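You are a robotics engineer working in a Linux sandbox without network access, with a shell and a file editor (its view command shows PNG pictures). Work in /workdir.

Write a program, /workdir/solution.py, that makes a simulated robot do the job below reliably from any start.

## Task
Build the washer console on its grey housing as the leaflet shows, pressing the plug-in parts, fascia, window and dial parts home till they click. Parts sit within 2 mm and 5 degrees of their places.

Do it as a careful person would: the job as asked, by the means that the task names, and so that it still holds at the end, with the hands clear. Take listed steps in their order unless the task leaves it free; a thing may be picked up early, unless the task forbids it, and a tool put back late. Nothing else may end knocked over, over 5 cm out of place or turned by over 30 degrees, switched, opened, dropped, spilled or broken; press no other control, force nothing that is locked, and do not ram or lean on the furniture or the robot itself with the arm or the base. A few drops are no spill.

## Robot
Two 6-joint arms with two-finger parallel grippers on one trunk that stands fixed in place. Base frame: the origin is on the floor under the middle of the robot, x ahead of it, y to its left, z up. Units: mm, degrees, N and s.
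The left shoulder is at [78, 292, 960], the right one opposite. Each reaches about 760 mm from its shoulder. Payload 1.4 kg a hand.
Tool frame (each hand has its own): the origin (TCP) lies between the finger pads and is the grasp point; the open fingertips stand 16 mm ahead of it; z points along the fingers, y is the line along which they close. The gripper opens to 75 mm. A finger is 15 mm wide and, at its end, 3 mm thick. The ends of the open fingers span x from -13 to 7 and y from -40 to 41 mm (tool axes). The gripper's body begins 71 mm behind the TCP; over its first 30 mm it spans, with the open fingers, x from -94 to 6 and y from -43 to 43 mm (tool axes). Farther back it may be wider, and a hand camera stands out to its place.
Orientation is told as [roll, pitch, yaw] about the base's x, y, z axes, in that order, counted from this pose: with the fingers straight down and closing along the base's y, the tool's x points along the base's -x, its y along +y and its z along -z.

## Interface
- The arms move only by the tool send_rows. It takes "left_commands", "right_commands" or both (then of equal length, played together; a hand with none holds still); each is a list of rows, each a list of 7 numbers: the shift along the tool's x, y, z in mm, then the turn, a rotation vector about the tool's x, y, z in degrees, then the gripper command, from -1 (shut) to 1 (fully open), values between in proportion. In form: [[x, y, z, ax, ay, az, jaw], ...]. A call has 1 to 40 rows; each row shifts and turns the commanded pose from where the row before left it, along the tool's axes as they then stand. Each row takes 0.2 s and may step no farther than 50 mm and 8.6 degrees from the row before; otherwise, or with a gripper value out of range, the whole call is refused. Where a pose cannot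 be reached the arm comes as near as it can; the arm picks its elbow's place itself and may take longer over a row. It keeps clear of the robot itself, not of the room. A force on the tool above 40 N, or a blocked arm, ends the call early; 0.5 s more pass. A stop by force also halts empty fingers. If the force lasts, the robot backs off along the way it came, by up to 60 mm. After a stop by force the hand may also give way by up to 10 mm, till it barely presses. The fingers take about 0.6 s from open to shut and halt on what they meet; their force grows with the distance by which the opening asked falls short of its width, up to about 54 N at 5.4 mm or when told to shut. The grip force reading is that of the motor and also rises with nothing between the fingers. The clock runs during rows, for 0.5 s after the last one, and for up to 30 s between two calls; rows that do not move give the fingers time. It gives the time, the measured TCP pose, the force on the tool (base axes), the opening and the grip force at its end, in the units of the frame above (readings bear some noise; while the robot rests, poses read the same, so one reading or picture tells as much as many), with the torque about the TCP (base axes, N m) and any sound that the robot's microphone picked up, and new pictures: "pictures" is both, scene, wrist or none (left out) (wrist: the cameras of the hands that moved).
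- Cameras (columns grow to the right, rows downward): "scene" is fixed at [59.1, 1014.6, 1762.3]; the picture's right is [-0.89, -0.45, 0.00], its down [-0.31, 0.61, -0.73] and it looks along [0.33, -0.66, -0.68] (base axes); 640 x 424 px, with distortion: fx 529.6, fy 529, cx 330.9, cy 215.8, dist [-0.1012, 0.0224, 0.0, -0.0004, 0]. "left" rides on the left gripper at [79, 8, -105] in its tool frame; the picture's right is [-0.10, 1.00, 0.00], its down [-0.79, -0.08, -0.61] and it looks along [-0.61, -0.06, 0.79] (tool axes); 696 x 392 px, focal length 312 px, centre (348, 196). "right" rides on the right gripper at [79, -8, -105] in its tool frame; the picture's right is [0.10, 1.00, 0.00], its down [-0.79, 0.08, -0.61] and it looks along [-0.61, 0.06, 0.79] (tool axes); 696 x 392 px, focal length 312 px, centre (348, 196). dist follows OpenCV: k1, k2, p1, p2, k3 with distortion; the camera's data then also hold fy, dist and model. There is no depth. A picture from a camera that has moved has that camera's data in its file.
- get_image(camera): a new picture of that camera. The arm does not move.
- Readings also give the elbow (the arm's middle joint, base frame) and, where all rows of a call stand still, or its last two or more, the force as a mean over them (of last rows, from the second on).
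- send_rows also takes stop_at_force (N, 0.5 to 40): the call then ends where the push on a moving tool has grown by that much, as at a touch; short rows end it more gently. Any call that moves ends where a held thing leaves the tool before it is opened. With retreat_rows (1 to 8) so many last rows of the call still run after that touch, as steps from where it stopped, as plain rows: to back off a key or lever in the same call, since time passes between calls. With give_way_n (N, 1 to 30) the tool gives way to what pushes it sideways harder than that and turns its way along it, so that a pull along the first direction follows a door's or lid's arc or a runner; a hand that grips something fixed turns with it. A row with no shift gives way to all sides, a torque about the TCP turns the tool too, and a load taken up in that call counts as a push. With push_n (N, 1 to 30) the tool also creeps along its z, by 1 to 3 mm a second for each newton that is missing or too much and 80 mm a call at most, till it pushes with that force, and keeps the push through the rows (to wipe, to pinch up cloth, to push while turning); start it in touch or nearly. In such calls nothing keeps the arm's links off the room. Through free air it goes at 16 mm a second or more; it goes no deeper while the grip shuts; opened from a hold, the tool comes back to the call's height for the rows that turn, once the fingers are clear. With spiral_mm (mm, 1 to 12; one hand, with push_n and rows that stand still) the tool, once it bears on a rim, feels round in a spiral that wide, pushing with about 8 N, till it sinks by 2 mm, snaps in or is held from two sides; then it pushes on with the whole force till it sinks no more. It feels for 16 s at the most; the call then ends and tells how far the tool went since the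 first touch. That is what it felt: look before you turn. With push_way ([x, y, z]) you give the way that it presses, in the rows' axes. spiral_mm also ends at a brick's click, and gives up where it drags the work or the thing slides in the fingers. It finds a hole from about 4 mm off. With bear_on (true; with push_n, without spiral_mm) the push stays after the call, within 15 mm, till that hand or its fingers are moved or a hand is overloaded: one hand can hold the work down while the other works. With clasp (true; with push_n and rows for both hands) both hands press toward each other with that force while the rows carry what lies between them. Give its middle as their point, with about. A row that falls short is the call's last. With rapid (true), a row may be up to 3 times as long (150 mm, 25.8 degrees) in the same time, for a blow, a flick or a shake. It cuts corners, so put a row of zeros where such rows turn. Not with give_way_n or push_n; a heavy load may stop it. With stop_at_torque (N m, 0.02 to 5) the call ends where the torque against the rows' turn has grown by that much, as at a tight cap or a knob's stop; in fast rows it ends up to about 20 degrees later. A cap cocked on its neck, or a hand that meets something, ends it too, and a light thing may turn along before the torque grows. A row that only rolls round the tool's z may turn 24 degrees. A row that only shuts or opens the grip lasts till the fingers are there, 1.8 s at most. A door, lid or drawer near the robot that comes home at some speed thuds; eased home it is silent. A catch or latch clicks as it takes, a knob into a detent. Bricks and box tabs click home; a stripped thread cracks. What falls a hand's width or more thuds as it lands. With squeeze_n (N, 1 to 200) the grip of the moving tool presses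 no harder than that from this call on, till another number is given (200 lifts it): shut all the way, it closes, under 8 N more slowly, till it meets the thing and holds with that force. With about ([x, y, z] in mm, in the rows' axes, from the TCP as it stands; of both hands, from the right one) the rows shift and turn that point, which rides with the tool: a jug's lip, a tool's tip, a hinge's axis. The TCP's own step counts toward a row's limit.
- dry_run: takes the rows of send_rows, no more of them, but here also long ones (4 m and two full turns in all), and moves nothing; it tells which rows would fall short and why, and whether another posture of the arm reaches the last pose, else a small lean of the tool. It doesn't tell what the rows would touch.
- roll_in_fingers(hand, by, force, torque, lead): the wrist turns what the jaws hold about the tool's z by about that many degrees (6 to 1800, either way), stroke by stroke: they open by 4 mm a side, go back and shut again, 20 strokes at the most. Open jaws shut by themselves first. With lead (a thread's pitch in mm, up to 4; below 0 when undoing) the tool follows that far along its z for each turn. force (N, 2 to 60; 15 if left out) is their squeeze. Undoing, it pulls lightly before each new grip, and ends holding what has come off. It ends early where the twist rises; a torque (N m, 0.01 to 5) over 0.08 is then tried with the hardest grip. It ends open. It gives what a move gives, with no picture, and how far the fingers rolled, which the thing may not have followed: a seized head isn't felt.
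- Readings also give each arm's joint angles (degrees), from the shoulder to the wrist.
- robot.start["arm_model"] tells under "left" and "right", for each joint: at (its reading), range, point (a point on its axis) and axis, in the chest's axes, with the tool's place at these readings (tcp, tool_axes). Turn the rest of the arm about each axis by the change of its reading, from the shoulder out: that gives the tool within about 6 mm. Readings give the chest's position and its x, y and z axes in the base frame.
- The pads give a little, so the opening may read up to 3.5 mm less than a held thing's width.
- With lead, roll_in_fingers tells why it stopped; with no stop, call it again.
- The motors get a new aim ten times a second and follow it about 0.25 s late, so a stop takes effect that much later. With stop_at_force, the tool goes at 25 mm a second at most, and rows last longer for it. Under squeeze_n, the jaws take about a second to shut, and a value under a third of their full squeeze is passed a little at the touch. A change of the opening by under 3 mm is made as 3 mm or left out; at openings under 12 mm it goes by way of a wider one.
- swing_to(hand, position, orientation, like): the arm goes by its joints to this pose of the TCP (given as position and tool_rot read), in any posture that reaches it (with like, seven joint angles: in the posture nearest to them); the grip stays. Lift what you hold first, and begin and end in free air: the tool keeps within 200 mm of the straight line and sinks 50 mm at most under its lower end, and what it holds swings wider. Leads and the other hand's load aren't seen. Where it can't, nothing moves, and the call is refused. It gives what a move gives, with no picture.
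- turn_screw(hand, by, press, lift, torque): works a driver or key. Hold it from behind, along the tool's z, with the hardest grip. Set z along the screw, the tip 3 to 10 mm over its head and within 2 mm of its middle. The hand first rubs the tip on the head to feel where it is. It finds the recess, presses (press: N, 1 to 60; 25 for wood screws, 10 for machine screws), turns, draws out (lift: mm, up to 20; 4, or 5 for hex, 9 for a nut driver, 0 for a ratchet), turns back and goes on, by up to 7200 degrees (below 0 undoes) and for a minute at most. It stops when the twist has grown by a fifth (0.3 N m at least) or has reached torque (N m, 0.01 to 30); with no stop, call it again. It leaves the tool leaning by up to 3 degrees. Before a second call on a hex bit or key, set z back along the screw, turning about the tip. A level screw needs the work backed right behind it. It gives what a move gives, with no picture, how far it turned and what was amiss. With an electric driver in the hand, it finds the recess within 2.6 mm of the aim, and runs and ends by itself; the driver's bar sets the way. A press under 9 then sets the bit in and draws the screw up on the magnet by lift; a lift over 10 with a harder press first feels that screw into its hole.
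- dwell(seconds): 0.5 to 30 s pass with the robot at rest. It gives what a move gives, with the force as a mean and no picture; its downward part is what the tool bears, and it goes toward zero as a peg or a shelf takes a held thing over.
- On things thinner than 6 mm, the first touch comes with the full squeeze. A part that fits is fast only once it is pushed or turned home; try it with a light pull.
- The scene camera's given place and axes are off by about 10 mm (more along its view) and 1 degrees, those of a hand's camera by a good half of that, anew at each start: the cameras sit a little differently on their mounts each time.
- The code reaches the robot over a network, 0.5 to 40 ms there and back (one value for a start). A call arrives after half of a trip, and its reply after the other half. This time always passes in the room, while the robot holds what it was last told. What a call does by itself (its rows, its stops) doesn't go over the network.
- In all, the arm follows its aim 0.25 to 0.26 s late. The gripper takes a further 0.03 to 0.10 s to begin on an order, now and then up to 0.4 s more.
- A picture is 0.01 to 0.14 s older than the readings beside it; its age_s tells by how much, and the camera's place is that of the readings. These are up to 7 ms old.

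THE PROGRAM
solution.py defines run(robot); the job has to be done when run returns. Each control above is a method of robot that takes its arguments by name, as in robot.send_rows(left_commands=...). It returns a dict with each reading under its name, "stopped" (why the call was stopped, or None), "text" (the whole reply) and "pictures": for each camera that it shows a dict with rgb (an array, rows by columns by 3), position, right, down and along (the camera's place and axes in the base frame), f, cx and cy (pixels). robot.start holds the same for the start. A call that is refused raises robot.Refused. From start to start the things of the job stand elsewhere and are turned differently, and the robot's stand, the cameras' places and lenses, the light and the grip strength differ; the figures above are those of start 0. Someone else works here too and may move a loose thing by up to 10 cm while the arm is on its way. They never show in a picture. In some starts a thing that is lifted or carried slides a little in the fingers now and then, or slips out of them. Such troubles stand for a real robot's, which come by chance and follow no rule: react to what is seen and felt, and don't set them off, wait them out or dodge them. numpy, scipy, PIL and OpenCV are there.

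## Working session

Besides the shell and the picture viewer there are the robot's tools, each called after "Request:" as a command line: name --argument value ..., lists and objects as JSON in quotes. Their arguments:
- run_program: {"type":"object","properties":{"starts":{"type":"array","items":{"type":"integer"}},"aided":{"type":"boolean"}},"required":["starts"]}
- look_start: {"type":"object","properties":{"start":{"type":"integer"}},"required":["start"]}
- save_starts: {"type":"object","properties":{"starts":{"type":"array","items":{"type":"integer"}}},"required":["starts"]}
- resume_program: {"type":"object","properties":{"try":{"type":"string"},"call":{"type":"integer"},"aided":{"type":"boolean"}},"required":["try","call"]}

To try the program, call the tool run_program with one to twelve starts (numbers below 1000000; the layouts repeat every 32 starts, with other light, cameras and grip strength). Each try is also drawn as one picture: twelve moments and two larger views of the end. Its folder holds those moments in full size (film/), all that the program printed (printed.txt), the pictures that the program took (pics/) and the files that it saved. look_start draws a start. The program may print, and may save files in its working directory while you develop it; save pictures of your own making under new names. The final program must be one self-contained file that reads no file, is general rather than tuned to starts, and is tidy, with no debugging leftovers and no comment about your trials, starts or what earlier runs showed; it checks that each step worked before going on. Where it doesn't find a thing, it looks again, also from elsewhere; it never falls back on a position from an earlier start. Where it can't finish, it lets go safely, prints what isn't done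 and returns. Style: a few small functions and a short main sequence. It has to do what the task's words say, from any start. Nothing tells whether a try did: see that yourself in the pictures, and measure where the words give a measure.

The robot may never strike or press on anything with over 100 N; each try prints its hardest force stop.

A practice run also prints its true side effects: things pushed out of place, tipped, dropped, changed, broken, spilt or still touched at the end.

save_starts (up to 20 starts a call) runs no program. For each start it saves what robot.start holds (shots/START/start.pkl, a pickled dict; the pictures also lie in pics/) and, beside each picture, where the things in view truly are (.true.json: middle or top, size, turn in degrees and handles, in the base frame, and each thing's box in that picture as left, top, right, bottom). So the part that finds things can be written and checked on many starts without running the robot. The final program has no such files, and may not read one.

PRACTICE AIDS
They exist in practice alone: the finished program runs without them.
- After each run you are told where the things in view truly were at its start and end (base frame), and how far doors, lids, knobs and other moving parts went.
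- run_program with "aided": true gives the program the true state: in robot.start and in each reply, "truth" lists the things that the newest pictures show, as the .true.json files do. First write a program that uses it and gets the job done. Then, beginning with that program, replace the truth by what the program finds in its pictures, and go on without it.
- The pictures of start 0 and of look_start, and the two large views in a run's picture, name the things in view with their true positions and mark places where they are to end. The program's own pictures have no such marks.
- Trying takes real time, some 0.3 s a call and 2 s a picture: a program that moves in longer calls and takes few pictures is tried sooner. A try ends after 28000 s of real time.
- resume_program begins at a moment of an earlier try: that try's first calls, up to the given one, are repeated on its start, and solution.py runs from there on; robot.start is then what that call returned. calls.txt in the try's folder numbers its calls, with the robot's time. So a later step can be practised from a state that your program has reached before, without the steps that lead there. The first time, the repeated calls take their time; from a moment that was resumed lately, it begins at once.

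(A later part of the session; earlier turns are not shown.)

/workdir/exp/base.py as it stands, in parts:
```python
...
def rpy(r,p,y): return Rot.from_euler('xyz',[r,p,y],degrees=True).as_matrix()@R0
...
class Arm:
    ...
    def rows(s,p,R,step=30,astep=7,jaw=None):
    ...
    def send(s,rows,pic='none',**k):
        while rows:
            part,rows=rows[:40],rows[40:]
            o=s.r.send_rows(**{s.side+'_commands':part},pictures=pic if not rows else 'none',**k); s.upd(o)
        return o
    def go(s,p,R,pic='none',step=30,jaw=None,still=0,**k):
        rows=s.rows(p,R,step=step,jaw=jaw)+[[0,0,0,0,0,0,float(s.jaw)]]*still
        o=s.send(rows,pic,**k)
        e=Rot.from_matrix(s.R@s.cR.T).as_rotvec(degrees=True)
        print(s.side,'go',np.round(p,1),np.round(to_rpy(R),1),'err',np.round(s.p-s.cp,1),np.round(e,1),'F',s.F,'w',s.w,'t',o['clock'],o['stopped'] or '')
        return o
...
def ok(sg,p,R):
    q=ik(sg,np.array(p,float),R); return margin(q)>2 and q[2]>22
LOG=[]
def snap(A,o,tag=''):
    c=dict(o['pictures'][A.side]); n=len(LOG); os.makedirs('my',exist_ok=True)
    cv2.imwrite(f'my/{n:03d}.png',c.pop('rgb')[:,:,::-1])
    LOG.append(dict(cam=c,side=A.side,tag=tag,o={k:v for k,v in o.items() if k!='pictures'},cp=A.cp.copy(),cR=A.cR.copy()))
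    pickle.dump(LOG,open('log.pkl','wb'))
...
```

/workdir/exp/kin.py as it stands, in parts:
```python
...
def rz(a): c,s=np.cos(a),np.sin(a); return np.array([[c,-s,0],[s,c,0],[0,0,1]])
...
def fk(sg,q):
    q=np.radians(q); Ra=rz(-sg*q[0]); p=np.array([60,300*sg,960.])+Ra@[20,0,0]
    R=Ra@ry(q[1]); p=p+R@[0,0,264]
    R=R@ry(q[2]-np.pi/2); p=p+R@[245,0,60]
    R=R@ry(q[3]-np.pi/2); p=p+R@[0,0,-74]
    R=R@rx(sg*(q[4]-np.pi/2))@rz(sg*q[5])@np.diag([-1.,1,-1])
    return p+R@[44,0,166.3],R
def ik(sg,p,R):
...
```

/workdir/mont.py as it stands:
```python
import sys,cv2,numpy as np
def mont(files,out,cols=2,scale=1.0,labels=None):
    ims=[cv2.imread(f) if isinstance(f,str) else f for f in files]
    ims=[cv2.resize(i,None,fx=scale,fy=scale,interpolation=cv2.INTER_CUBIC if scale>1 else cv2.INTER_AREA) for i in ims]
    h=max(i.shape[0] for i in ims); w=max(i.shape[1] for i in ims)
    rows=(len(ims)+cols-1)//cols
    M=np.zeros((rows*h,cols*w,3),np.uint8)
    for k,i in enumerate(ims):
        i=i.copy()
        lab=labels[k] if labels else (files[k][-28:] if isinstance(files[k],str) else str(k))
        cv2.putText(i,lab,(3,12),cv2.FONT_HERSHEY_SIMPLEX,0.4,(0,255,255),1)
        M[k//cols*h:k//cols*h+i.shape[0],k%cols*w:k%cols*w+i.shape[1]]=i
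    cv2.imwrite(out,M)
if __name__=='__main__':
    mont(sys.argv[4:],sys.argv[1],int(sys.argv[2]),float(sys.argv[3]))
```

Request:
run_program --starts '[1]' --aided true

```text
start 1: the program crashed; ended at 77 s after 31 calls; force stops 0; side effects: none; picture: runs/006_start1/film.png
truly, at the start (base frame, mm): console housing middle [410.0, 0.0, 749.0], turned -90.0 degrees; circuit board middle [315.0, 0.0, 763.0], turned -90.0 degrees; key frame middle [540.0, 266.0, 746.0], turned -105.0 degrees; red push key middle [243.0, -179.0, 755.0], turned 113.0 degrees; blue push key middle [218.0, -269.0, 755.0], turned -95.0 degrees; grey push key middle [586.0, 17.0, 755.0], turned -54.0 degrees; grey push key middle [207.0, 159.0, 755.0], turned 65.0 degrees; grey push key middle [255.0, 19.0, 755.0], turned -30.0 degrees; green push key middle [359.0, -21.0, 755.0], turned 96.0 degrees; light ring middle [534.0, -303.0, 751.0], turned 24.0 degrees; console fascia middle [490.0, -14.0, 756.0], turned -89.0 degrees; relay middle [611.0, 236.0, 747.0], turned -3.0 degrees; relay middle [321.0, 203.0, 747.0], turned -22.0 degrees; film capacitor middle [207.0, 57.0, 745.0], turned 56.0 degrees; buzzer middle [588.0, 78.0, 748.0], turned -117.0 degrees; time display middle [502.0, 404.0, 746.0], turned -48.0 degrees
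truly, at the end (base frame, mm): console housing middle [410.0, 0.0, 749.0], turned -90.0 degrees; circuit board middle [315.0, 0.0, 763.0], turned -90.0 degrees; key frame middle [540.0, 266.0, 746.0], turned -105.0 degrees; red push key middle [243.0, -179.0, 755.0], turned 113.0 degrees; blue push key middle [218.0, -269.0, 755.0], turned -95.0 degrees; grey push key middle [586.0, 17.0, 755.0], turned -54.0 degrees; green push key middle [359.0, -21.0, 755.0], turned 96.0 degrees; light ring middle [534.0, -303.0, 751.0], turned 24.0 degrees; console fascia middle [490.0, -14.0, 756.0], turned -89.0 degrees; relay middle [611.0, 236.0, 747.0], turned -3.0 degrees; relay middle [321.0, 203.0, 747.0], turned -22.0 degrees; film capacitor middle [207.0, 57.0, 745.0], turned 56.0 degrees; buzzer middle [588.0, 78.0, 748.0], turned -117.0 degrees; time display middle [502.0, 404.0, 746.0], turned -48.0 degrees; selector rotor middle [250.0, -122.0, 750.0], turned -40.0 degrees; display window middle [371.0, -296.0, 754.0], turned -102.0 degrees
 75.0 t 12.9 
left go [307.7 109.9 801.1] [  0. -25. -70.] err [-0.8  0.7 -1.5] [ 0.4  0.1 -0.2] F [ 1.  -0.7  0.2] w 75.0 t 14.8 
left go [316.6  91.9 801.3] [ 0.  0. 50.] err [-0.7  0.4  1.1] [ 0.1 -0.3 -0.2] F [-0.4  0.1 -0.7] w 75.0 t 19.4 
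left go [317.5   0.  801.3] [0. 0. 0.] err [ 0.1 -1.7  1.4] [-0.1 -0.3  0.2] F [ 0.3  0.4 -0.8] w 75.0 t 22.8 
left go [332.6   0.  802.6] [ 0. 20.  0.] err [-0.5  0.4  1.5] [ 0.1 -0.5 -0. ] F [-0.7  0.4  0.4] w 75.0 t 24.3 
left go [298.9   5.9 802.8] [ -0. -20. -20.] err [-0.8  0.3 -1.9] [0.  0.6 0.2] F [ 0.2  0.4 -0.6] w 75.0 t 26.7 
left go [315.   -2.5 801.3] [  0.   0. -90.] err [-0.   0.8  1.7] [ 0.  -0.2  0.3] F [-0.2  0.9  0.4] w 75.0 t 29.8 
left go [307.7  19.9 801.1] [  0. -25. -70.] err [-0.9  0.2 -1.5] [ 0.7 -0.1 -0.2] F [ 0.5 -0.2 -0.8] w 75.0 t 31.7 
left go [316.6   1.9 801.3] [ 0.  0. 50.] err [-0.8 -0.   1.2] [ 0.1 -0.2 -0.4] F [-0.2  0.1 -0.3] w 75.0 t 36.3 
left go [317.5 -90.  801.3] [0. 0. 0.] err [-0.9  0.4  0.7] [-0.1 -0.   0.1] F [-1.1  0.2  0.4] w 75.0 t 39.7 
skip board -20 0
left go [298.9 -84.1 802.8] [ -0. -20. -20.] err [-2.1  0.2 -2.8] [0.3 0.6 0. ] F [ 0.8 -1.1  0. ] w 75.0 t 41.7 
left go [315.  -92.5 801.3] [  0.   0. -90.] err [0.4 1.1 3. ] [-0.1 -0.1  0.1] F [-0.1  1.4 -0.3] w 75.0 t 44.8 
left go [307.7 -70.1 801.1] [  0. -25. -70.] err [-1.   0.8 -2. ] [ 0.7  0.2 -0.4] F [ 0.3 -0.6 -0.5] w 75.0 t 46.7 
left go [316.6 -88.1 801.3] [ 0.  0. 50.] err [-0.3 -0.5  1.7] [ 0.  -0.1 -0.2] F [ 0.2 -1.2  0. ] w 75.0 t 51.3 
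left go [406.3 102.1 804.6] [  0.   0. -30.] err [ 0.2 -1.4  3.1] [ 0.2 -0.  -0. ] F [-1.  -0.2  0. ] w 75.0 t 55.5 
skip hous -20 -30
left go [383.7 109.6 803. ] [ -0. -20. -20.] err [-1.3  0.8 -0.1] [ 0.2  0.5 -0.4] F [-0.6  0.6 -0.2] w 75.0 t 57.3 
left go [410.  104.2 804.6] [  0.   0. -90.] err [-0.6  0.7  2.3] [-0.1  0.2 -0.1] F [ 0.   1.  -0.7] w 75.0 t 60.4 
left go [408.5  96.  804.6] [ 0.  0. 70.] err [-0.6 -0.1 -1.7] [ 0.4  0.5 -0.5] F [ 0.4 -0.6 -0.2] w 75.0 t 65.9 
left go [396.6 -42.2 826.9] [  0.   0. -30.] err [-0.6 -0.4  1.5] [ 0.2  0.2 -0. ] F [-0.7  1.4  0.9] w 75.0 t 70.8 
skip hous -20 -30
left go [383.7 -40.4 803. ] [ -0. -20. -20.] err [-1.7  1.8 -3.3] [ 0.5  0.9 -0.5] F [ 0.   0.2 -0.4] w 75.0 t 72.5 
left go [410.  -45.8 804.6] [  0.   0. -90.] err [0.5 0.7 2. ] [-0.  0.  0.] F [0.  0.2 0.5] w 75.0 t 75.7 
left go [408.5 -54.  804.6] [ 0.  0. 70.] err [-1.5  7.9  1.5] [ 1.000e-01 -1.000e-01 -1.432e+02] F [-1.4  1.2  0. ] w 75.0 t 76.8 
reach
```

```bash
cd /workdir; ls runs; ls runs/*/my | wc -l; grep skip runs/006*/printed.txt | wc -l
```

```text
002_start1
004_start1
005_start1
006_start1
25
3
```

```bash
cd /workdir; python3 - <<'E'
import pickle
L=pickle.load(open('runs/006_start1/log.pkl','rb'))
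print(L[-1]['o']['text']); print(L[-2]['o']['text']); print(L[0]['o']['truth'])
E
python3 mont.py v/a.png 3 0.95 runs/006_start1/my/0{00,01,02,03,04,05,06,07,08,09,10,11,12,13,14}.png
```

```text
clock: 76.8
left_position: [407.0, -46.1, 806.2]
left_tool_rot: [0.1, -0.1, -73.2]
left_contact_force: [-1.4, 1.2, 0.0]
left_wrist_torque: [-0.04, 0.03, -0.01]
left_grip_width: 75.0
left_grip_force: 0.0
left_joint angles: [47.2, 78.2, 0.0, 18.2, 83.5, 90.0, -26.0]
left_elbow: [249.1, 95.7, 1014.0]
left hand out of reach, approached as far as the arm can: row 3 (row 3: joint 4 at its end (1 is at the shoulder); short by 2.0 mm and 4.0 degrees)
right_position: [300.0, -399.6, 978.6]
right_tool_rot: [-0.1, 0.1, -0.2]
right_contact_force: [0.1, 0.5, -1.1]
right_wrist_torque: [-0.03, -0.01, -0.02]
right_grip_width: 75.0
right_grip_force: 0.0
right_joint angles: [-19.3, 6.3, 0.0, 98.2, 75.5, 90.1, -19.1]
right_elbow: [106.1, -315.9, 1222.0]
left joints allow a turn about the tool's z of: [0.0, 0.0]
chest position: [0.0, 0.1, 959.9]
chest axes: [[1.0, 0.0, 0.0], [0.0, 1.0, 0.0], [0.0, 0.0, 1.0]]
clock: 75.7
left_position: [410.5, -45.1, 806.7]
left_tool_rot: [0.0, 0.0, -90.0]
left_contact_force: [0.0, 0.2, 0.5]
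left_mean force: [-0.37, 0.46, 0.45]
left_wrist_torque: [0.01, 0.0, 0.01]
left_grip_width: 75.0
left_grip_force: 0.0
left_joint angles: [48.0, 72.1, 0.0, 30.2, 77.6, 90.0, -42.0]
left_elbow: [242.1, 98.1, 1041.0]
right_position: [299.9, -399.6, 978.6]
right_tool_rot: [-0.1, 0.1, -0.2]
right_contact_force: [-0.2, 0.2, -0.7]
right_mean force: [0.07, 0.25, 0.17]
right_wrist_torque: [-0.04, 0.01, 0.0]
right_grip_width: 75.0
right_grip_force: 0.0
right_joint angles: [-19.3, 6.3, 0.0, 98.2, 75.5, 90.1, -19.1]
right_elbow: [106.1, -315.9, 1222.0]
left joints allow a turn about the tool's z of: [70.0, -10.0]
chest position: [0.0, 0.1, 959.9]
chest axes: [[1.0, 0.0, 0.0], [0.0, 1.0, 0.0], [0.0, 0.0, 1.0]]
[{'name': 'console housing', 'centre': [410.0, 0.0, 749.0], 'size': [294.0, 60.0, 18.0], 'yaw': -90.0, 'tilt': 0, 'foot_top_z': [740.0, 758.0]}, {'name': 'circuit board', 'centre': [315.0, 0.0, 763.0], 'size': [281.0, 47.0, 22.0], 'yaw': -90.0, 'tilt': 0, 'foot_top_z': [752.0, 774.0]}, {'name': 'key frame', 'centre': [540.0, 266.0, 746.0], 'size': [147.0, 22.0, 12.0], 'yaw': -105.0, 'tilt': 0, 'foot_top_z': [740.0, 752.0]}, {'name': 'red push key', 'centre': [243.0, -179.0, 755.0], 'size': [14.0, 14.0, 30.0], 'yaw': 113.0, 'tilt': 0, 'foot_top_z': [740.0, 770.0]}, {'name': 'blue push key', 'centre': [218.0, -269.0, 755.0], 'size': [14.0, 14.0, 30.0], 'yaw': -95.0, 'tilt': 0, 'foot_top_z': [740.0, 770.0]}, {'name': 'grey push key', 'centre': [586.0, 17.0, 755.0], 'size': [14.0, 14.0, 30.0], 'yaw': -54.0, 'tilt': 0, 'foot_top_z': [740.0, 770.0]}, {'name': 'grey push key', 'centre': [207.0, 159.0, 755.0], 'size': [14.0, 14.0, 30.0], 'yaw': 65.0, 'tilt': 0, 'foot_top_z': [740.0, 770.0]}, {'name': 'grey push key', 'centre': [255.0, 19.0, 755.0], 'size': [14.0, 14.0, 30.0], 'yaw': -30.0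, 'tilt': 0, 'foot_top_z': [740.0, 770.0]}, {'name': 'green push key', 'centre': [359.0, -21.0, 755.0], 'size': [14.0, 14.0, 30.0], 'yaw': 96.0, 'tilt': 0, 'foot_top_z': [740.0, 770.0]}, {'name': 'light ring', 'centre': [534.0, -303.0, 751.0], 'size': [42.0, 40.0, 22.0], 'yaw': 24.0, 'tilt': 0, 'foot_top_z': [740.0, 762.0]}, {'name': 'console fascia', 'centre': [490.0, -14.0, 756.0], 'size': [294.0, 60.0, 33.0], 'yaw': -89.0, 'tilt': 0, 'foot_top_z': [740.0, 773.0]}, {'name': 'relay', 'centre': [611.0, 236.0, 747.0], 'size': [19.0, 15.0, 20.0], 'yaw': -3.0, 'tilt': 90, 'foot_top_z': [740.0, 755.0]}, {'name': 'relay', 'centre': [321.0, 203.0, 747.0], 'size': [19.0, 15.0, 20.0], 'yaw': -22.0, 'tilt': 90, 'foot_top_z': [740.0, 755.0]}, {'name': 'film capacitor', 'centre': [207.0, 57.0, 745.0], 'size': [18.0, 11.0, 20.0], 'yaw': 56.0, 'tilt': 90, 'foot_top_z': [740.0, 751.0]}, {'name': 'buzzer', 'centre': [588.0, 78.0, 748.0], 'size': [14.0, 14.0, 16.0], 'yaw': -117.0, 'tilt': 0, 'foot_top_z': [740.0, 756.0]}, {'name': 'time display', 'centre': [502.0, 404.0, 746.0], 'size': [50.0, 24.0, 16.0], 'yaw': -48.0, 'tilt': 22, 'foot_top_z': [734.0, 757.0]}]
```

View /workdir/v/a.png

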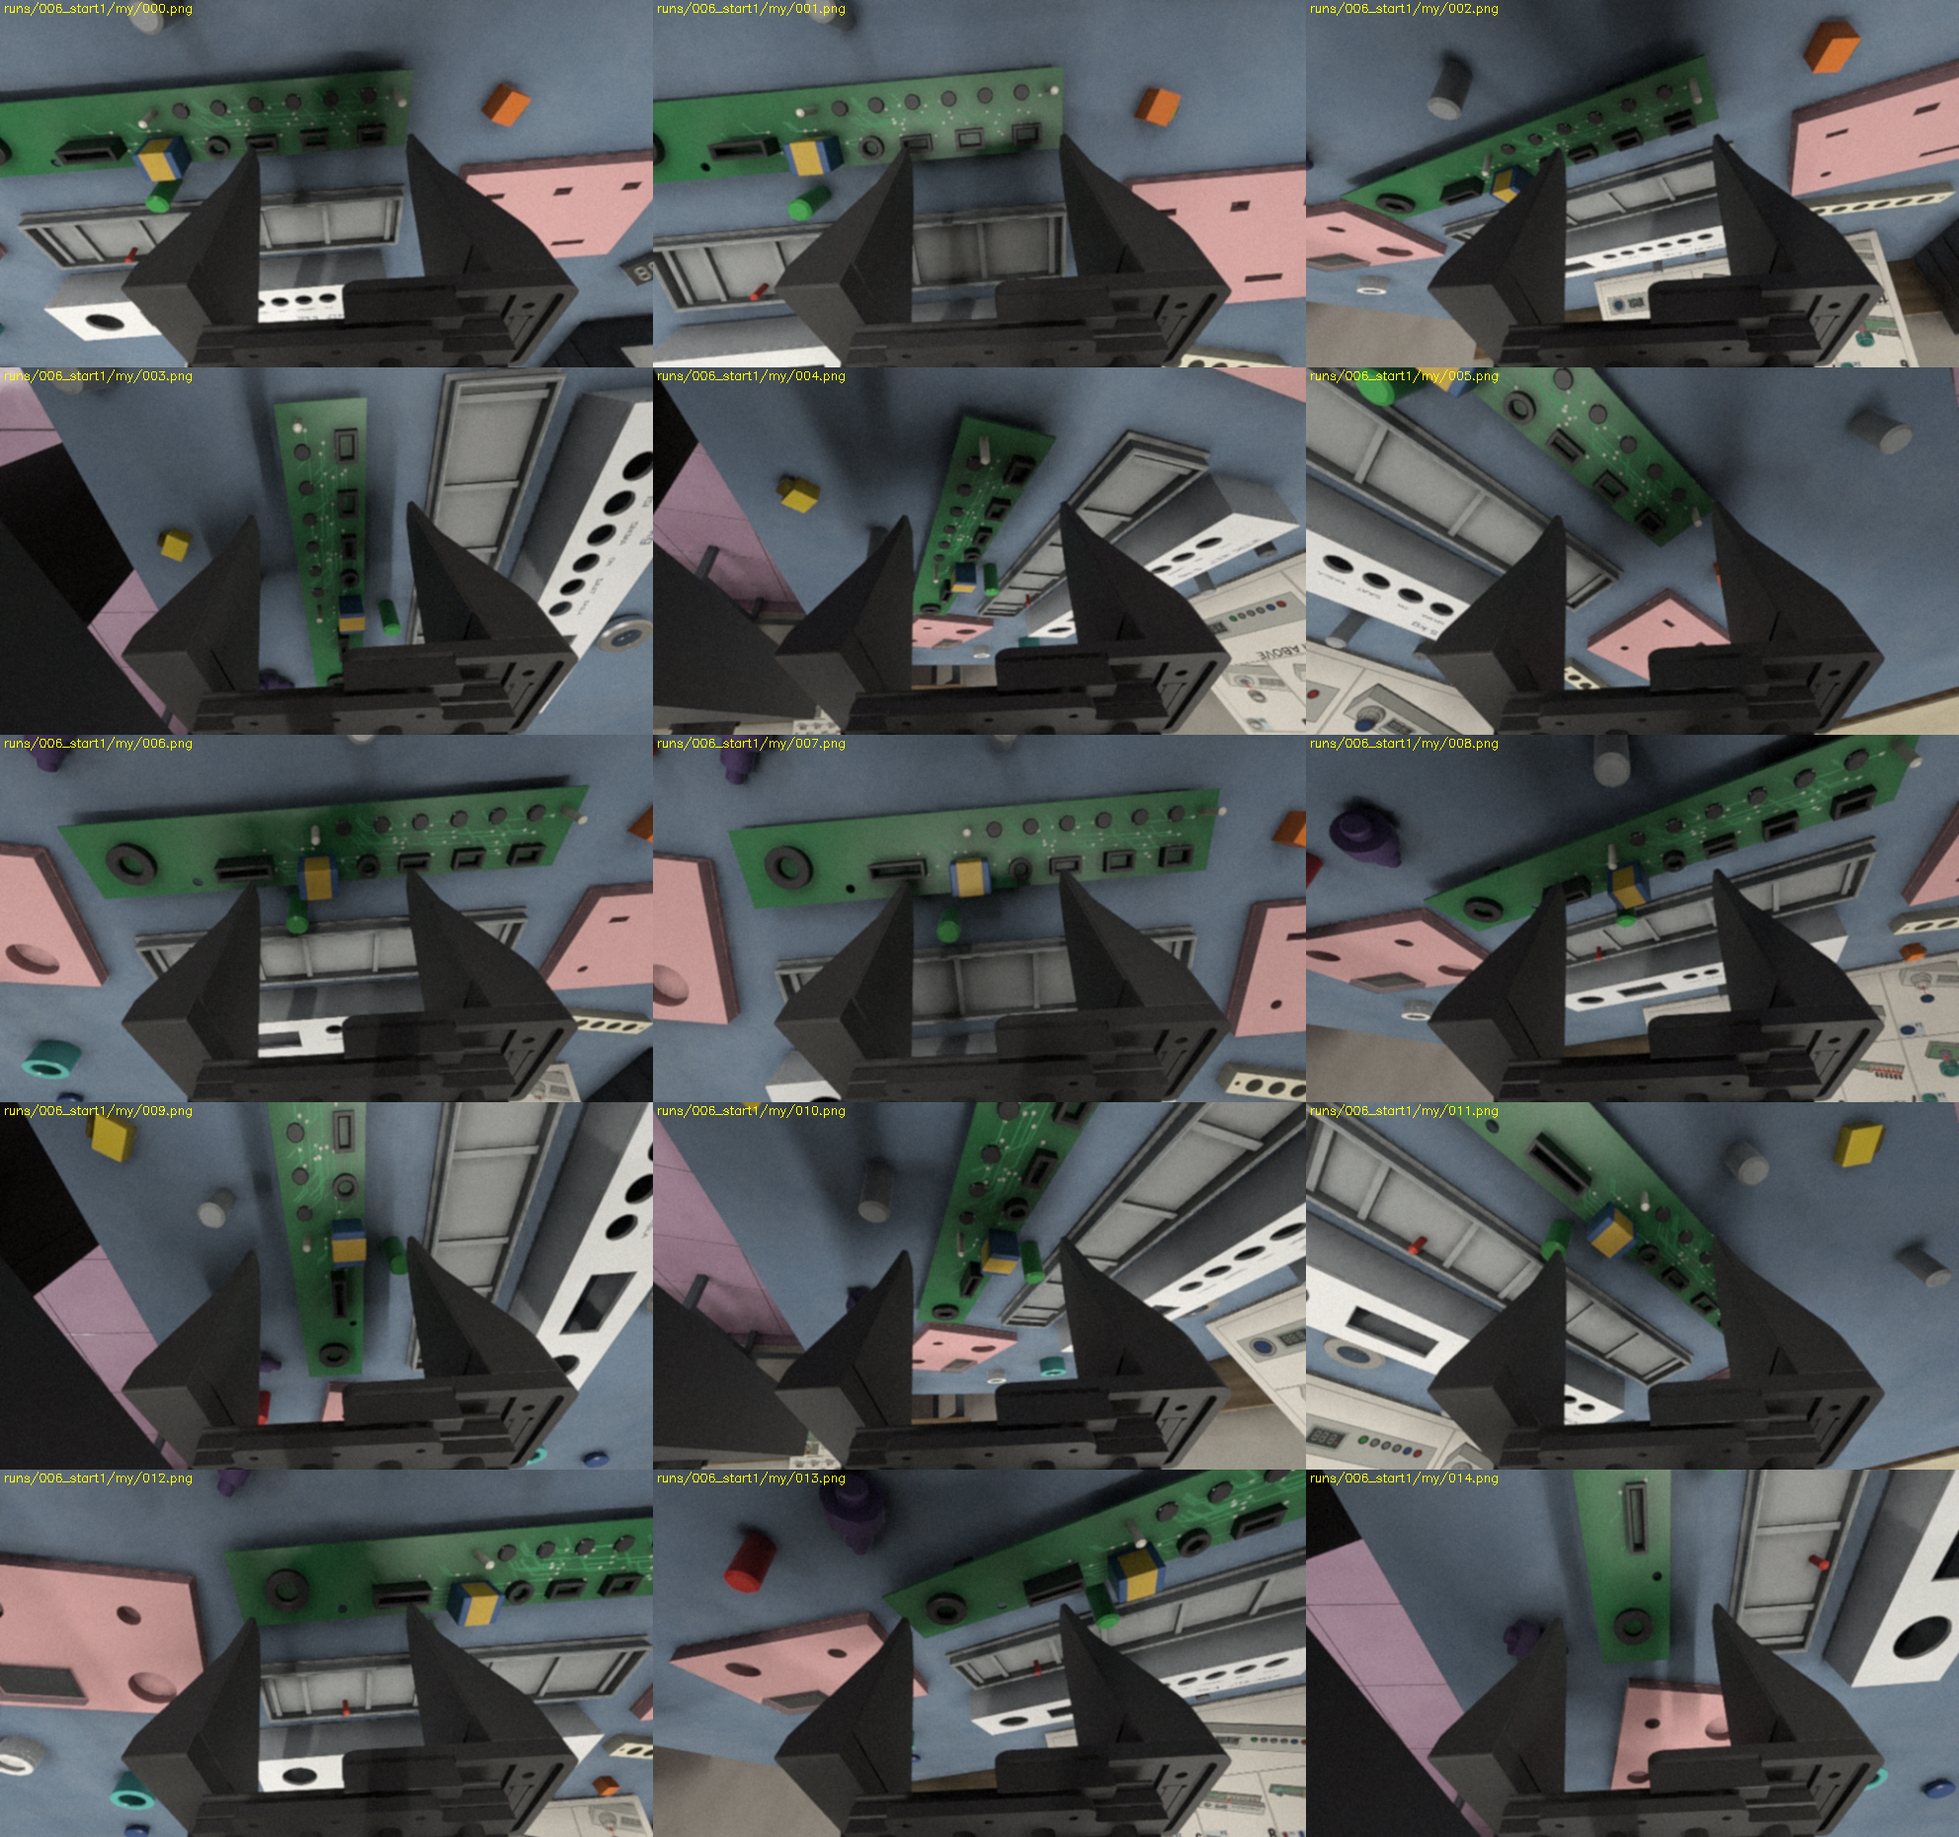

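```bash
cd /workdir; cat >> exp/base.py <<'E'
def jpath(A,sg,p,R,zmin):
    q0=ik(sg,A.cp,A.cR); q1=ik(sg,np.array(p,float),R); n=int(np.abs(q1-q0).max()/6)+1; rows=[]
    poses=[fk(sg,q0+(q1-q0)*(i+1)/n) for i in range(n)]
    for i,(pp,RR) in enumerate(poses):
        low=min((pp+RR@np.array(v))[2] for v in [(0,45,16),(0,-45,16),(110,0,-105),(-94,45,-71),(-94,-45,-71)])
        if low<zmin and i<n-1:
            up=pp+[0,0,zmin-low]
            if ok(sg,up,RR): pp=up
        rows+=A.rows(pp,RR,step=45,astep=8.5)
    return rows
def look(A,sg,tgt,a,yaw,dist,tag,zmin=800,aim=(-0.45,0,0.89),roll=0):
    Rt=rz(np.radians(yaw))@rpy(roll,-a,0)
    d=Rt@np.array(aim)
    for dd in range(dist,dist+120,5):
        p=np.array(tgt)-d*dd-Rt@np.array([79,0,-105])
        low=min((p+Rt@np.array(v))[2] for v in [(0,45,16),(0,-45,16),(110,0,-105),(-94,45,-71),(-94,-45,-71)])
        if low>zmin and ok(sg,p,Rt): break
    else: print('skip',tag,a,yaw); return
    o=A.send(jpath(A,sg,p,Rt,795)+[[0,0,0,0,0,0,A.jaw]]*2,'wrist'); snap(A,o,tag)
    if 'out of reach' in o['text']: raise SystemExit(o['text'])
E
cat > exp/e3.py <<'E'
def run(robot):
    L=Arm(robot,'left'); R=Arm(robot,'right')
    R.go([300,-400,980],rpy(0,0,0))
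    for tag,t in (('fascia',(490,80,770)),('frame',(540,266,750)),('disp',(502,404,745)),('relay',(321,203,747)),('cap',(207,57,745)),('buzz',(588,78,748))):
        for a,yaw in ((0,-30),(-20,-30),(30,-20),(0,-100),(25,-100),(0,70),(25,70)):
            look(L,1,t,a,yaw,110,tag,785 if tag in('fascia','hous') else 772)
    L.send(jpath(L,1,[300,400,980],rpy(0,0,0),800))
    for tag,t in (('board',(315,-100,755)),('rotor',(250,-122,750)),('hous',(410,-100,745)),('fascia',(490,-100,770)),('tray',(390,-270,750)),('ring',(534,-303,751)),('knob',(470,-390,750)),('bezel',(600,-70,750)),('bcap',(630,-360,745))):
        for a,yaw in ((0,20),(-20,20),(30,20),(0,100),(25,100),(0,-70),(25,-70)):
            look(R,-1,t,a,yaw,110,tag,780)
E
cat exp/kin.py exp/base.py exp/e3.py > solution.py
```

```text
(no output)
```

Request:
run_program --starts '[1]' --aided true

```text
start 1: the program crashed; ended at 75 s after 21 calls; force stops 0; side effects: none; picture: runs/007_start1/film.png
truly, at the start (base frame, mm): console housing middle [410.0, 0.0, 749.0], turned -90.0 degrees; circuit board middle [315.0, 0.0, 763.0], turned -90.0 degrees; key frame middle [540.0, 266.0, 746.0], turned -105.0 degrees; red push key middle [243.0, -179.0, 755.0], turned 113.0 degrees; blue push key middle [218.0, -269.0, 755.0], turned -95.0 degrees; grey push key middle [586.0, 17.0, 755.0], turned -54.0 degrees; grey push key middle [207.0, 159.0, 755.0], turned 65.0 degrees; grey push key middle [255.0, 19.0, 755.0], turned -30.0 degrees; green push key middle [359.0, -21.0, 755.0], turned 96.0 degrees; light ring middle [534.0, -303.0, 751.0], turned 24.0 degrees; console fascia middle [490.0, -14.0, 756.0], turned -89.0 degrees; relay middle [611.0, 236.0, 747.0], turned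 -3.0 degrees; relay middle [321.0, 203.0, 747.0], turned -22.0 degrees; film capacitor middle [207.0, 57.0, 745.0], turned 56.0 degrees; buzzer middle [588.0, 78.0, 748.0], turned -117.0 degrees; time display middle [502.0, 404.0, 746.0], turned -48.0 degrees
truly, at the end (base frame, mm): console housing middle [410.0, 0.0, 749.0], turned -90.0 degrees; circuit board middle [315.0, 0.0, 763.0], turned -90.0 degrees; key frame middle [540.0, 266.0, 746.0], turned -105.0 degrees; red push key middle [243.0, -179.0, 755.0], turned 113.0 degrees; blue push key middle [218.0, -269.0, 755.0], turned -95.0 degrees; grey push key middle [586.0, 17.0, 755.0], turned -54.0 degrees; grey push key middle [207.0, 159.0, 755.0], turned 65.0 degrees; grey push key middle [255.0, 19.0, 755.0], turned -30.0 degrees; green push key middle [359.0, -21.0, 755.0], turned 96.0 degrees; light ring middle [534.0, -303.0, 751.0], turned 24.0 degrees; console fascia middle [490.0, -14.0, 756.0], turned -89.0 degrees; relay middle [611.0, 236.0, 747.0], turned -3.0 degrees; relay middle [321.0, 203.0, 747.0], turned -22.0 degrees; film capacitor middle [207.0, 57.0, 745.0], turned 56.0 degrees; buzzer middle [588.0, 78.0, 748.0], turned -117.0 degrees; time display middle [502.0, 404.0, 746.0], turned -48.0 degrees
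right go [ 300 -400  980] [0. 0. 0.] err [ 0.1  0.2 -1.8] [-0.1  0.2 -0.1] F [ 1.6 -0.9  0.9] w 75.0 t 1.9 
skip fascia -20 -30
skip frame -20 -30
skip disp -20 -30
skip disp 25 -100
clock: 74.8
left_position: [305.1, 210.0, 797.1]
left_tool_rot: [0.6, -28.6, -20.3]
left_contact_force: [1.3, -0.1, -0.1]
left_wrist_torque: [0.04, 0.01, -0.01]
left_grip_width: 75.0
left_grip_force: 0.0
left_joint angles: [20.6, 1.0, 0.0, 153.3, -2.9, 90.7, 0.2]
left_elbow: [83.1, 290.9, 1223.9]
left hand out of reach, approached as far as the arm can: row 12 (row 12: the arm would meet the robot's body; short by 9.0 mm and 2.0 degrees)
right_position: [300.0, -399.5, 978.6]
right_tool_rot: [-0.1, 0.1, -0.1]
right_contact_force: [0.1, -0.9, 0.0]
right_wrist_torque: [-0.02, 0.01, -0.01]
right_grip_width: 75.0
right_grip_force: 0.1
right_joint angles: [-19.3, 6.3, 0.0, 98.2, 75.5, 90.1, -19.1]
right_elbow: [106.1, -316.1, 1221.9]
left joints allow a turn about the tool's z of: [120.0, 0.0]
chest position: [0.0, 0.1, 959.9]
chest axes: [[1.0, 0.0, 0.0], [0.0, 1.0, 0.0], [0.0, 0.0, 1.0]]
```

```bash
cd /workdir; python3 - <<'E'
import pickle
L=pickle.load(open('runs/007_start1/log.pkl','rb'))
print([(i,l['tag']) for i,l in enumerate(L)])
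E
```

```text
[(0, 'fascia'), (1, 'fascia'), (2, 'fascia'), (3, 'fascia'), (4, 'fascia'), (5, 'fascia'), (6, 'frame'), (7, 'frame'), (8, 'frame'), (9, 'frame'), (10, 'frame'), (11, 'frame'), (12, 'disp'), (13, 'disp'), (14, 'disp'), (15, 'disp'), (16, 'disp'), (17, 'relay'), (18, 'relay'), (19, 'relay')]
```

```bash
cd /workdir; python3 - <<'E'
s=open('exp/base.py').read()
s=s.replace("""    o=A.send(jpath(A,sg,p,Rt,795)+[[0,0,0,0,0,0,A.jaw]]*2,'wrist'); snap(A,o,tag)
""","""    keep=A.cp.copy(),A.cR.copy()
    rows=jpath(A,sg,p,Rt,795)
    t0=time.time(); d=A.r.dry_run(**{A.side+'_commands':rows[:40]})
    if not LOG: print(d,time.time()-t0)
    if 'short by' in d['text']:
        print('dry',tag,a,yaw,d['text']); A.cp,A.cR=keep; return
    o=A.send(rows+[[0,0,0,0,0,0,A.jaw]]*2,'wrist'); snap(A,o,tag)
""")
open('exp/base.py','w').write(s)
s=open('exp/e3.py').read()
s=s.replace("('fascia',(490,80,770)),('frame',(540,266,750)),('disp',(502,404,745)),('relay'","('relay'")
open('exp/e3.py','w').write(s)
E
cat exp/kin.py exp/base.py exp/e3.py > solution.py; python3 mont.py v/a.png 3 0.95 runs/007_start1/my/0{00,02,03,06,07,08,09,10,12,13,14,15,16,17,18}.png
```

```text
(no output)
```

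Request:
run_program --starts '[1]' --aided true

```text
start 1: the program ran to its end; ended at 183 s after 110 calls; force stops 0; side effects: none; picture: runs/008_start1/film.png
truly, at the start (base frame, mm): console housing middle [410.0, 0.0, 749.0], turned -90.0 degrees; circuit board middle [315.0, 0.0, 763.0], turned -90.0 degrees; key frame middle [540.0, 266.0, 746.0], turned -105.0 degrees; red push key middle [243.0, -179.0, 755.0], turned 113.0 degrees; blue push key middle [218.0, -269.0, 755.0], turned -95.0 degrees; grey push key middle [586.0, 17.0, 755.0], turned -54.0 degrees; grey push key middle [207.0, 159.0, 755.0], turned 65.0 degrees; grey push key middle [255.0, 19.0, 755.0], turned -30.0 degrees; green push key middle [359.0, -21.0, 755.0], turned 96.0 degrees; light ring middle [534.0, -303.0, 751.0], turned 24.0 degrees; console fascia middle [490.0, -14.0, 756.0], turned -89.0 degrees; relay middle [611.0, 236.0, 747.0], turned -3.0 degrees; relay middle [321.0, 203.0, 747.0], turned -22.0 degrees; film capacitor middle [207.0, 57.0, 745.0], turned 56.0 degrees; buzzer middle [588.0, 78.0, 748.0], turned -117.0 degrees; time display middle [502.0, 404.0, 746.0], turned -48.0 degrees
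truly, at the end (base frame, mm): console housing middle [410.0, 0.0, 749.0], turned -90.0 degrees; circuit board middle [315.0, 0.0, 763.0], turned -90.0 degrees; key frame middle [540.0, 266.0, 746.0], turned -105.0 degrees; red push key middle [243.0, -179.0, 755.0], turned 113.0 degrees; blue push key middle [218.0, -269.0, 755.0], turned -95.0 degrees; grey push key middle [586.0, 17.0, 755.0], turned -54.0 degrees; grey push key middle [207.0, 159.0, 755.0], turned 65.0 degrees; grey push key middle [255.0, 19.0, 755.0], turned -30.0 degrees; green push key middle [359.0, -21.0, 755.0], turned 96.0 degrees; light ring middle [534.0, -303.0, 751.0], turned 24.0 degrees; console fascia middle [490.0, -14.0, 756.0], turned -89.0 degrees; relay middle [611.0, 236.0, 747.0], turned -3.0 degrees; relay middle [321.0, 203.0, 747.0], turned -22.0 degrees; film capacitor middle [207.0, 57.0, 745.0], turned 56.0 degrees; buzzer middle [588.0, 78.0, 748.0], turned -117.0 degrees; time display middle [502.0, 404.0, 746.0], turned -48.0 degrees
z': [740.0, 755.0]}, {'name': 'relay', 'centre': [321.0, 203.0, 747.0], 'size': [19.0, 15.0, 20.0], 'yaw': -22.0, 'tilt': 90, 'foot_top_z': [740.0, 755.0]}, {'name': 'film capacitor', 'centre': [207.0, 57.0, 745.0], 'size': [18.0, 11.0, 20.0], 'yaw': 56.0, 'tilt': 90, 'foot_top_z': [740.0, 751.0]}, {'name': 'buzzer', 'centre': [588.0, 78.0, 748.0], 'size': [14.0, 14.0, 16.0], 'yaw': -117.0, 'tilt': 0, 'foot_top_z': [740.0, 756.0]}, {'name': 'time display', 'centre': [502.0, 404.0, 746.0], 'size': [50.0, 24.0, 16.0], 'yaw': -48.0, 'tilt': 22, 'foot_top_z': [734.0, 757.0]}], 'pictures': {}} 0.06825971603393555
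dry relay 30 -20 left hand would fall short: row 12 (row 12: the arm would meet the robot's body; short by 8.0 mm and 2.0 degrees; no clear posture reaches the last pose from here; it does with the tool turned by [-12.0, 4.0, -7.0] degrees about the base axes)
dry cap 30 -20 left hand would fall short: row 6, 7, 8, 9, 10 (row 6: the arm would meet the robot's body; short by 3.0 mm and 4.0 degrees; no clear posture reaches the last pose from here)
dry cap 0 -100 left hand would fall short: row 6, 7, 8, 9, 10 (row 6: the arm would meet the robot's body; short by 1.0 mm and 7.0 degrees; no clear posture reaches the last pose from here)
dry cap 25 -100 left hand would fall short: row 9, 10, 11 (row 9: the arm would meet the robot's body; short by 3.0 mm and 7.0 degrees; no clear posture reaches the last pose from here; it does with the tool turned by [5.0, 27.0, -13.0] degrees about the base axes)
skip cap 0 70
skip cap 25 70
skip buzz 0 -30
skip buzz -20 -30
skip buzz 0 -100
skip buzz 25 -100
skip buzz 0 70
skip buzz 25 70
dry board 30 20 right hand would fall short: row 13 (row 13: the arm would meet the robot's body; short by 6.0 mm and 2.0 degrees; no clear posture reaches the last pose from here; it does with the tool turned by [-12.0, 7.0, -5.0] degrees about the base axes)
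skip board 25 -70
dry rotor 30 20 right hand would fall short: row 11 (row 11: the arm would meet the robot's body; short by 13.0 mm and 3.0 degrees; no clear posture reaches the last pose from here; it does with the tool turned by [-12.0, 7.0, -5.0] degrees about the base axes)
skip rotor 25 -70
skip hous -20 20
skip fascia -20 20
skip ring -20 20
skip knob -20 20
skip knob 25 100
skip bezel 0 20
skip bezel -20 20
skip bezel 0 100
skip bezel 25 100
skip bezel 0 -70
skip bezel 25 -70
skip bcap 0 20
skip bcap -20 20
skip bcap 0 100
skip bcap 25 100
skip bcap 0 -70
skip bcap 25 -70
```

View /workdir/v/a.png

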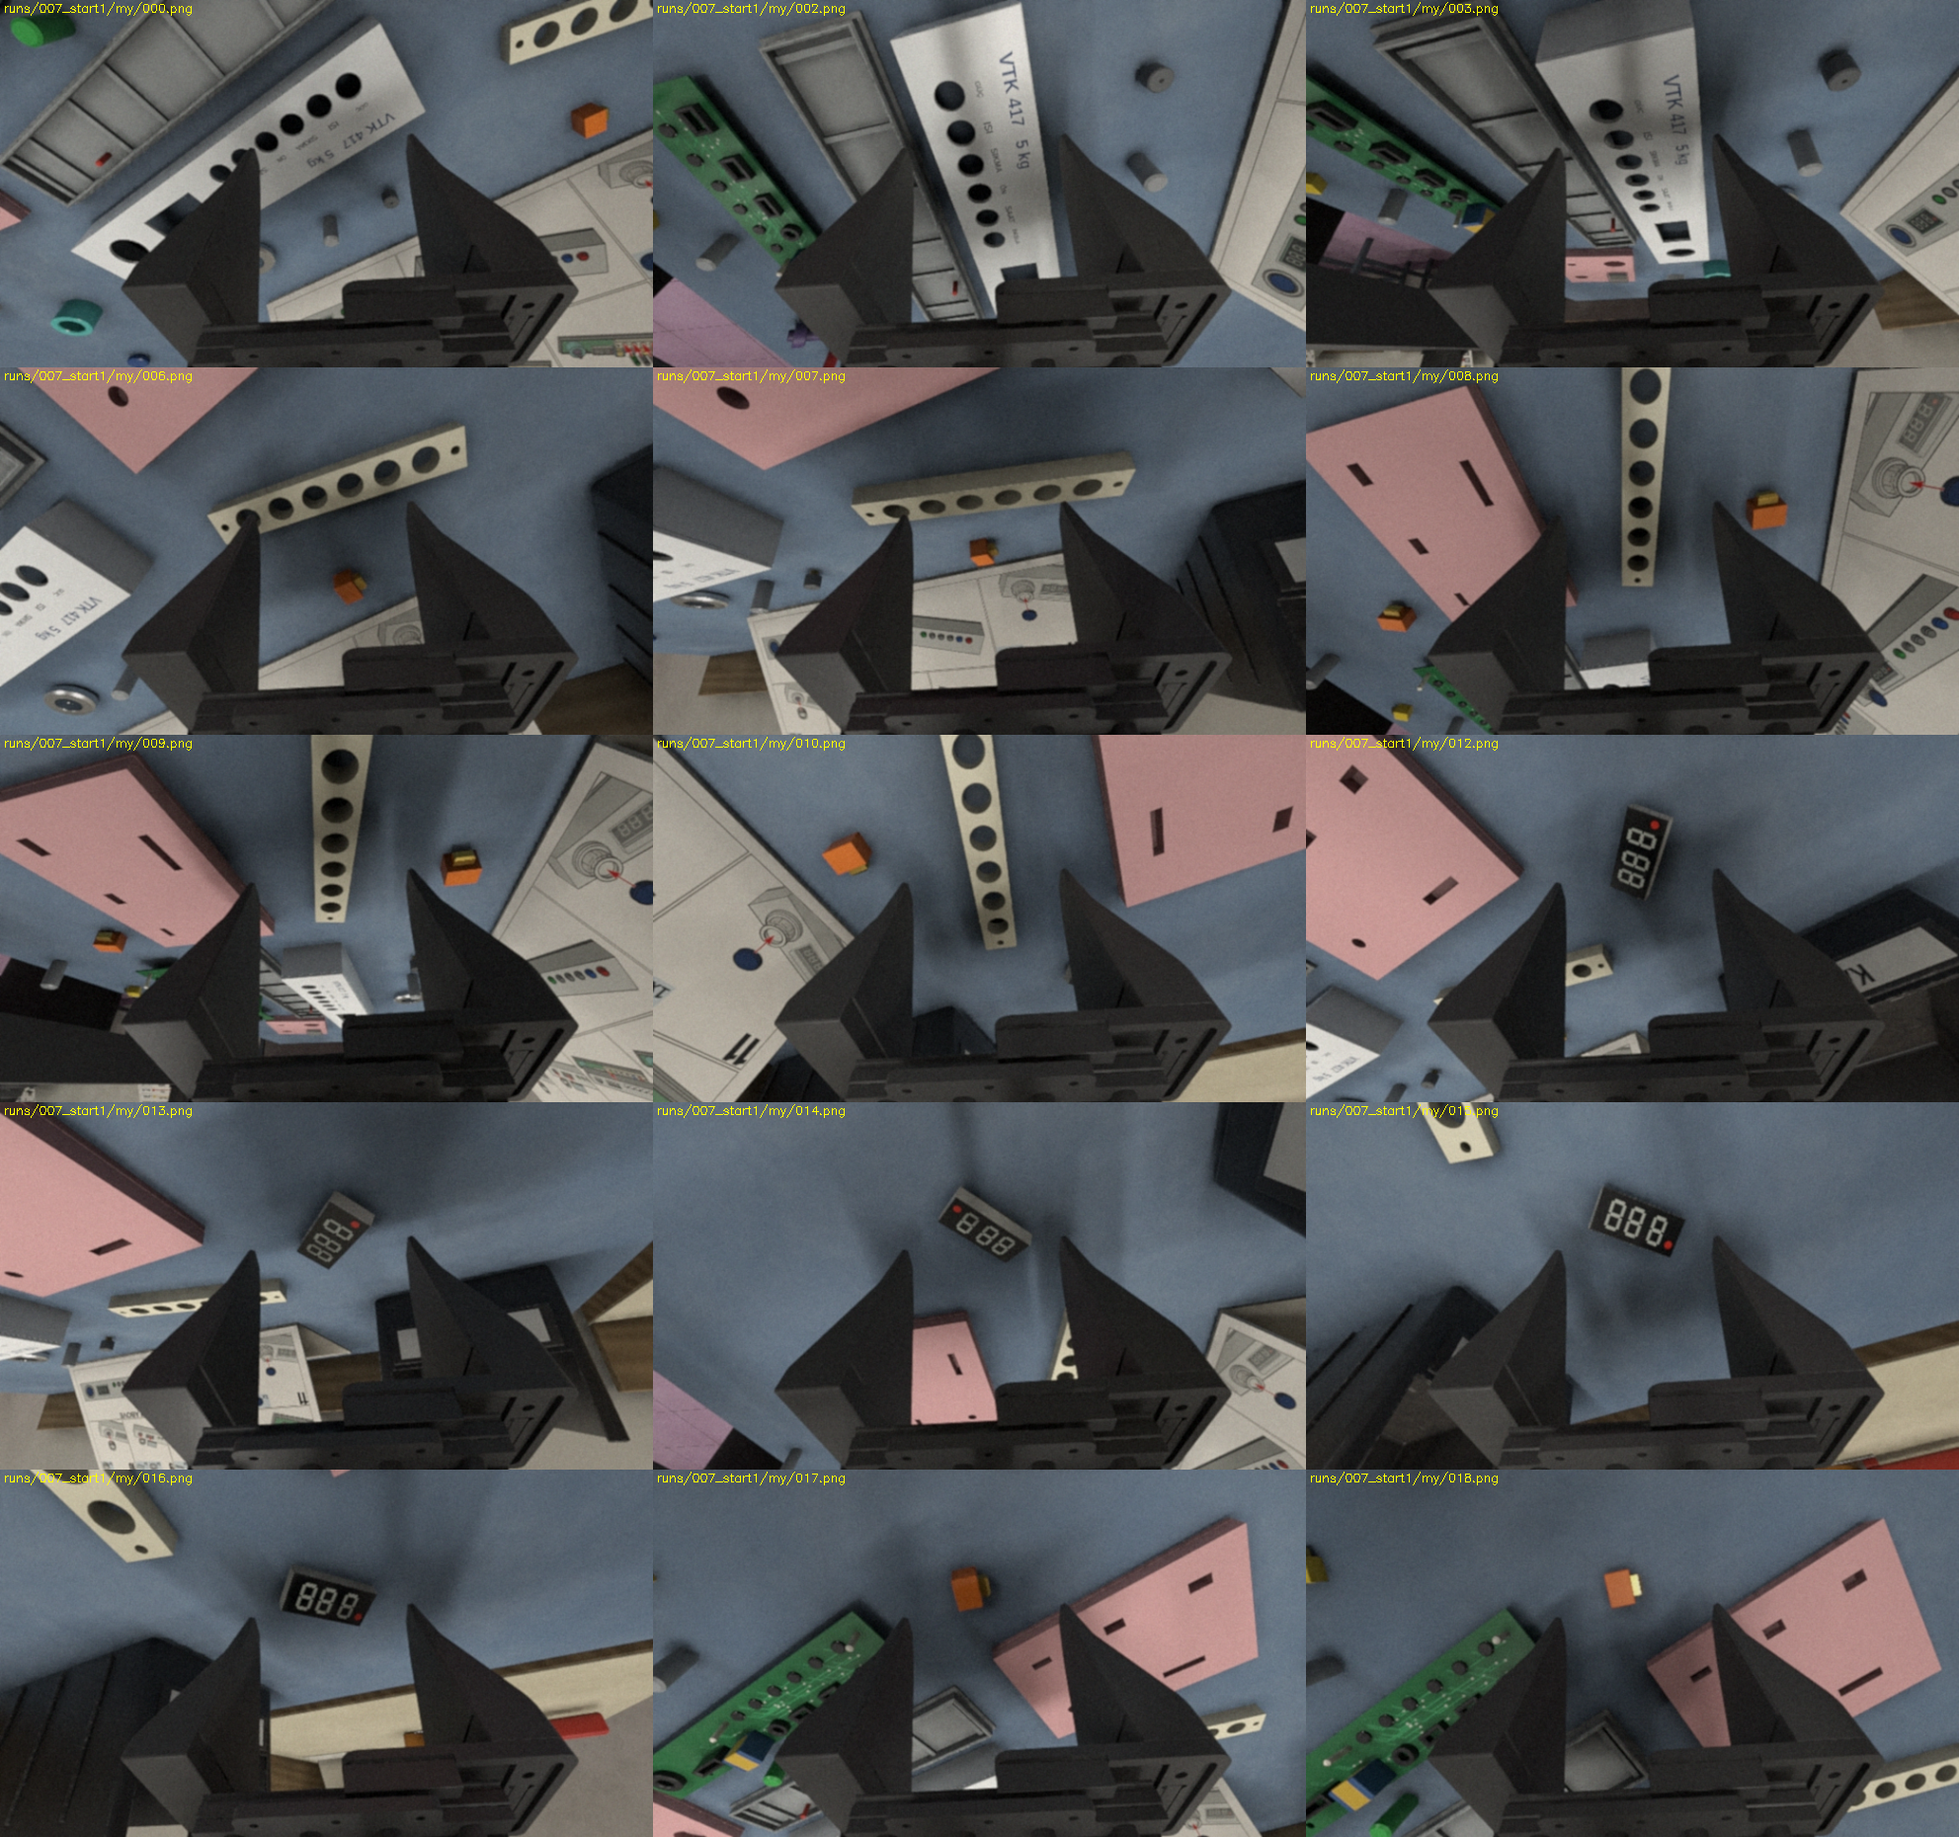

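```bash
cd /workdir; python3 - <<'E'
import pickle,cv2,numpy as np
from mont import mont
L=pickle.load(open('runs/008_start1/log.pkl','rb'))
ims=[];lab=[]
for i,l in enumerate(L):
    if l['tag'] in ('hous','fascia','board'): continue
    im=cv2.imread(f'runs/008_start1/my/{i:03d}.png')
    ims.append(im[20:200,258:438]); lab.append(f"{i} {l['tag']}")
print(len(ims))
mont(ims,'v/a.png',8,1.35,lab)
print([(i,l['tag']) for i,l in enumerate(L) if l['tag'] in ('hous','fascia','board')])
seen={}
for l in L:
    for t in l['o']['truth']: seen[t['name']]=t
for k in list(seen)[-5:]: print(seen[k])
E
```

```text
34
[(9, 'board'), (10, 'board'), (11, 'board'), (12, 'board'), (13, 'board'), (19, 'hous'), (20, 'hous'), (21, 'hous'), (22, 'hous'), (23, 'hous'), (24, 'hous'), (25, 'fascia'), (26, 'fascia'), (27, 'fascia'), (28, 'fascia'), (29, 'fascia'), (30, 'fascia')]
{'name': 'console fascia', 'centre': [490.0, -14.0, 756.0], 'size': [294.0, 60.0, 33.0], 'yaw': -89.0, 'tilt': 0, 'foot_top_z': [740.0, 773.0]}
{'name': 'relay', 'centre': [321.0, 203.0, 747.0], 'size': [19.0, 15.0, 20.0], 'yaw': -22.0, 'tilt': 90, 'foot_top_z': [740.0, 755.0]}
{'name': 'film capacitor', 'centre': [207.0, 57.0, 745.0], 'size': [18.0, 11.0, 20.0], 'yaw': 56.0, 'tilt': 90, 'foot_top_z': [740.0, 751.0]}
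{'name': 'buzzer', 'centre': [588.0, 78.0, 748.0], 'size': [14.0, 14.0, 16.0], 'yaw': -117.0, 'tilt': 0, 'foot_top_z': [740.0, 756.0]}
{'name': 'time display', 'centre': [502.0, 404.0, 746.0], 'size': [50.0, 24.0, 16.0], 'yaw': -48.0, 'tilt': 22, 'foot_top_z': [734.0, 757.0]}
```

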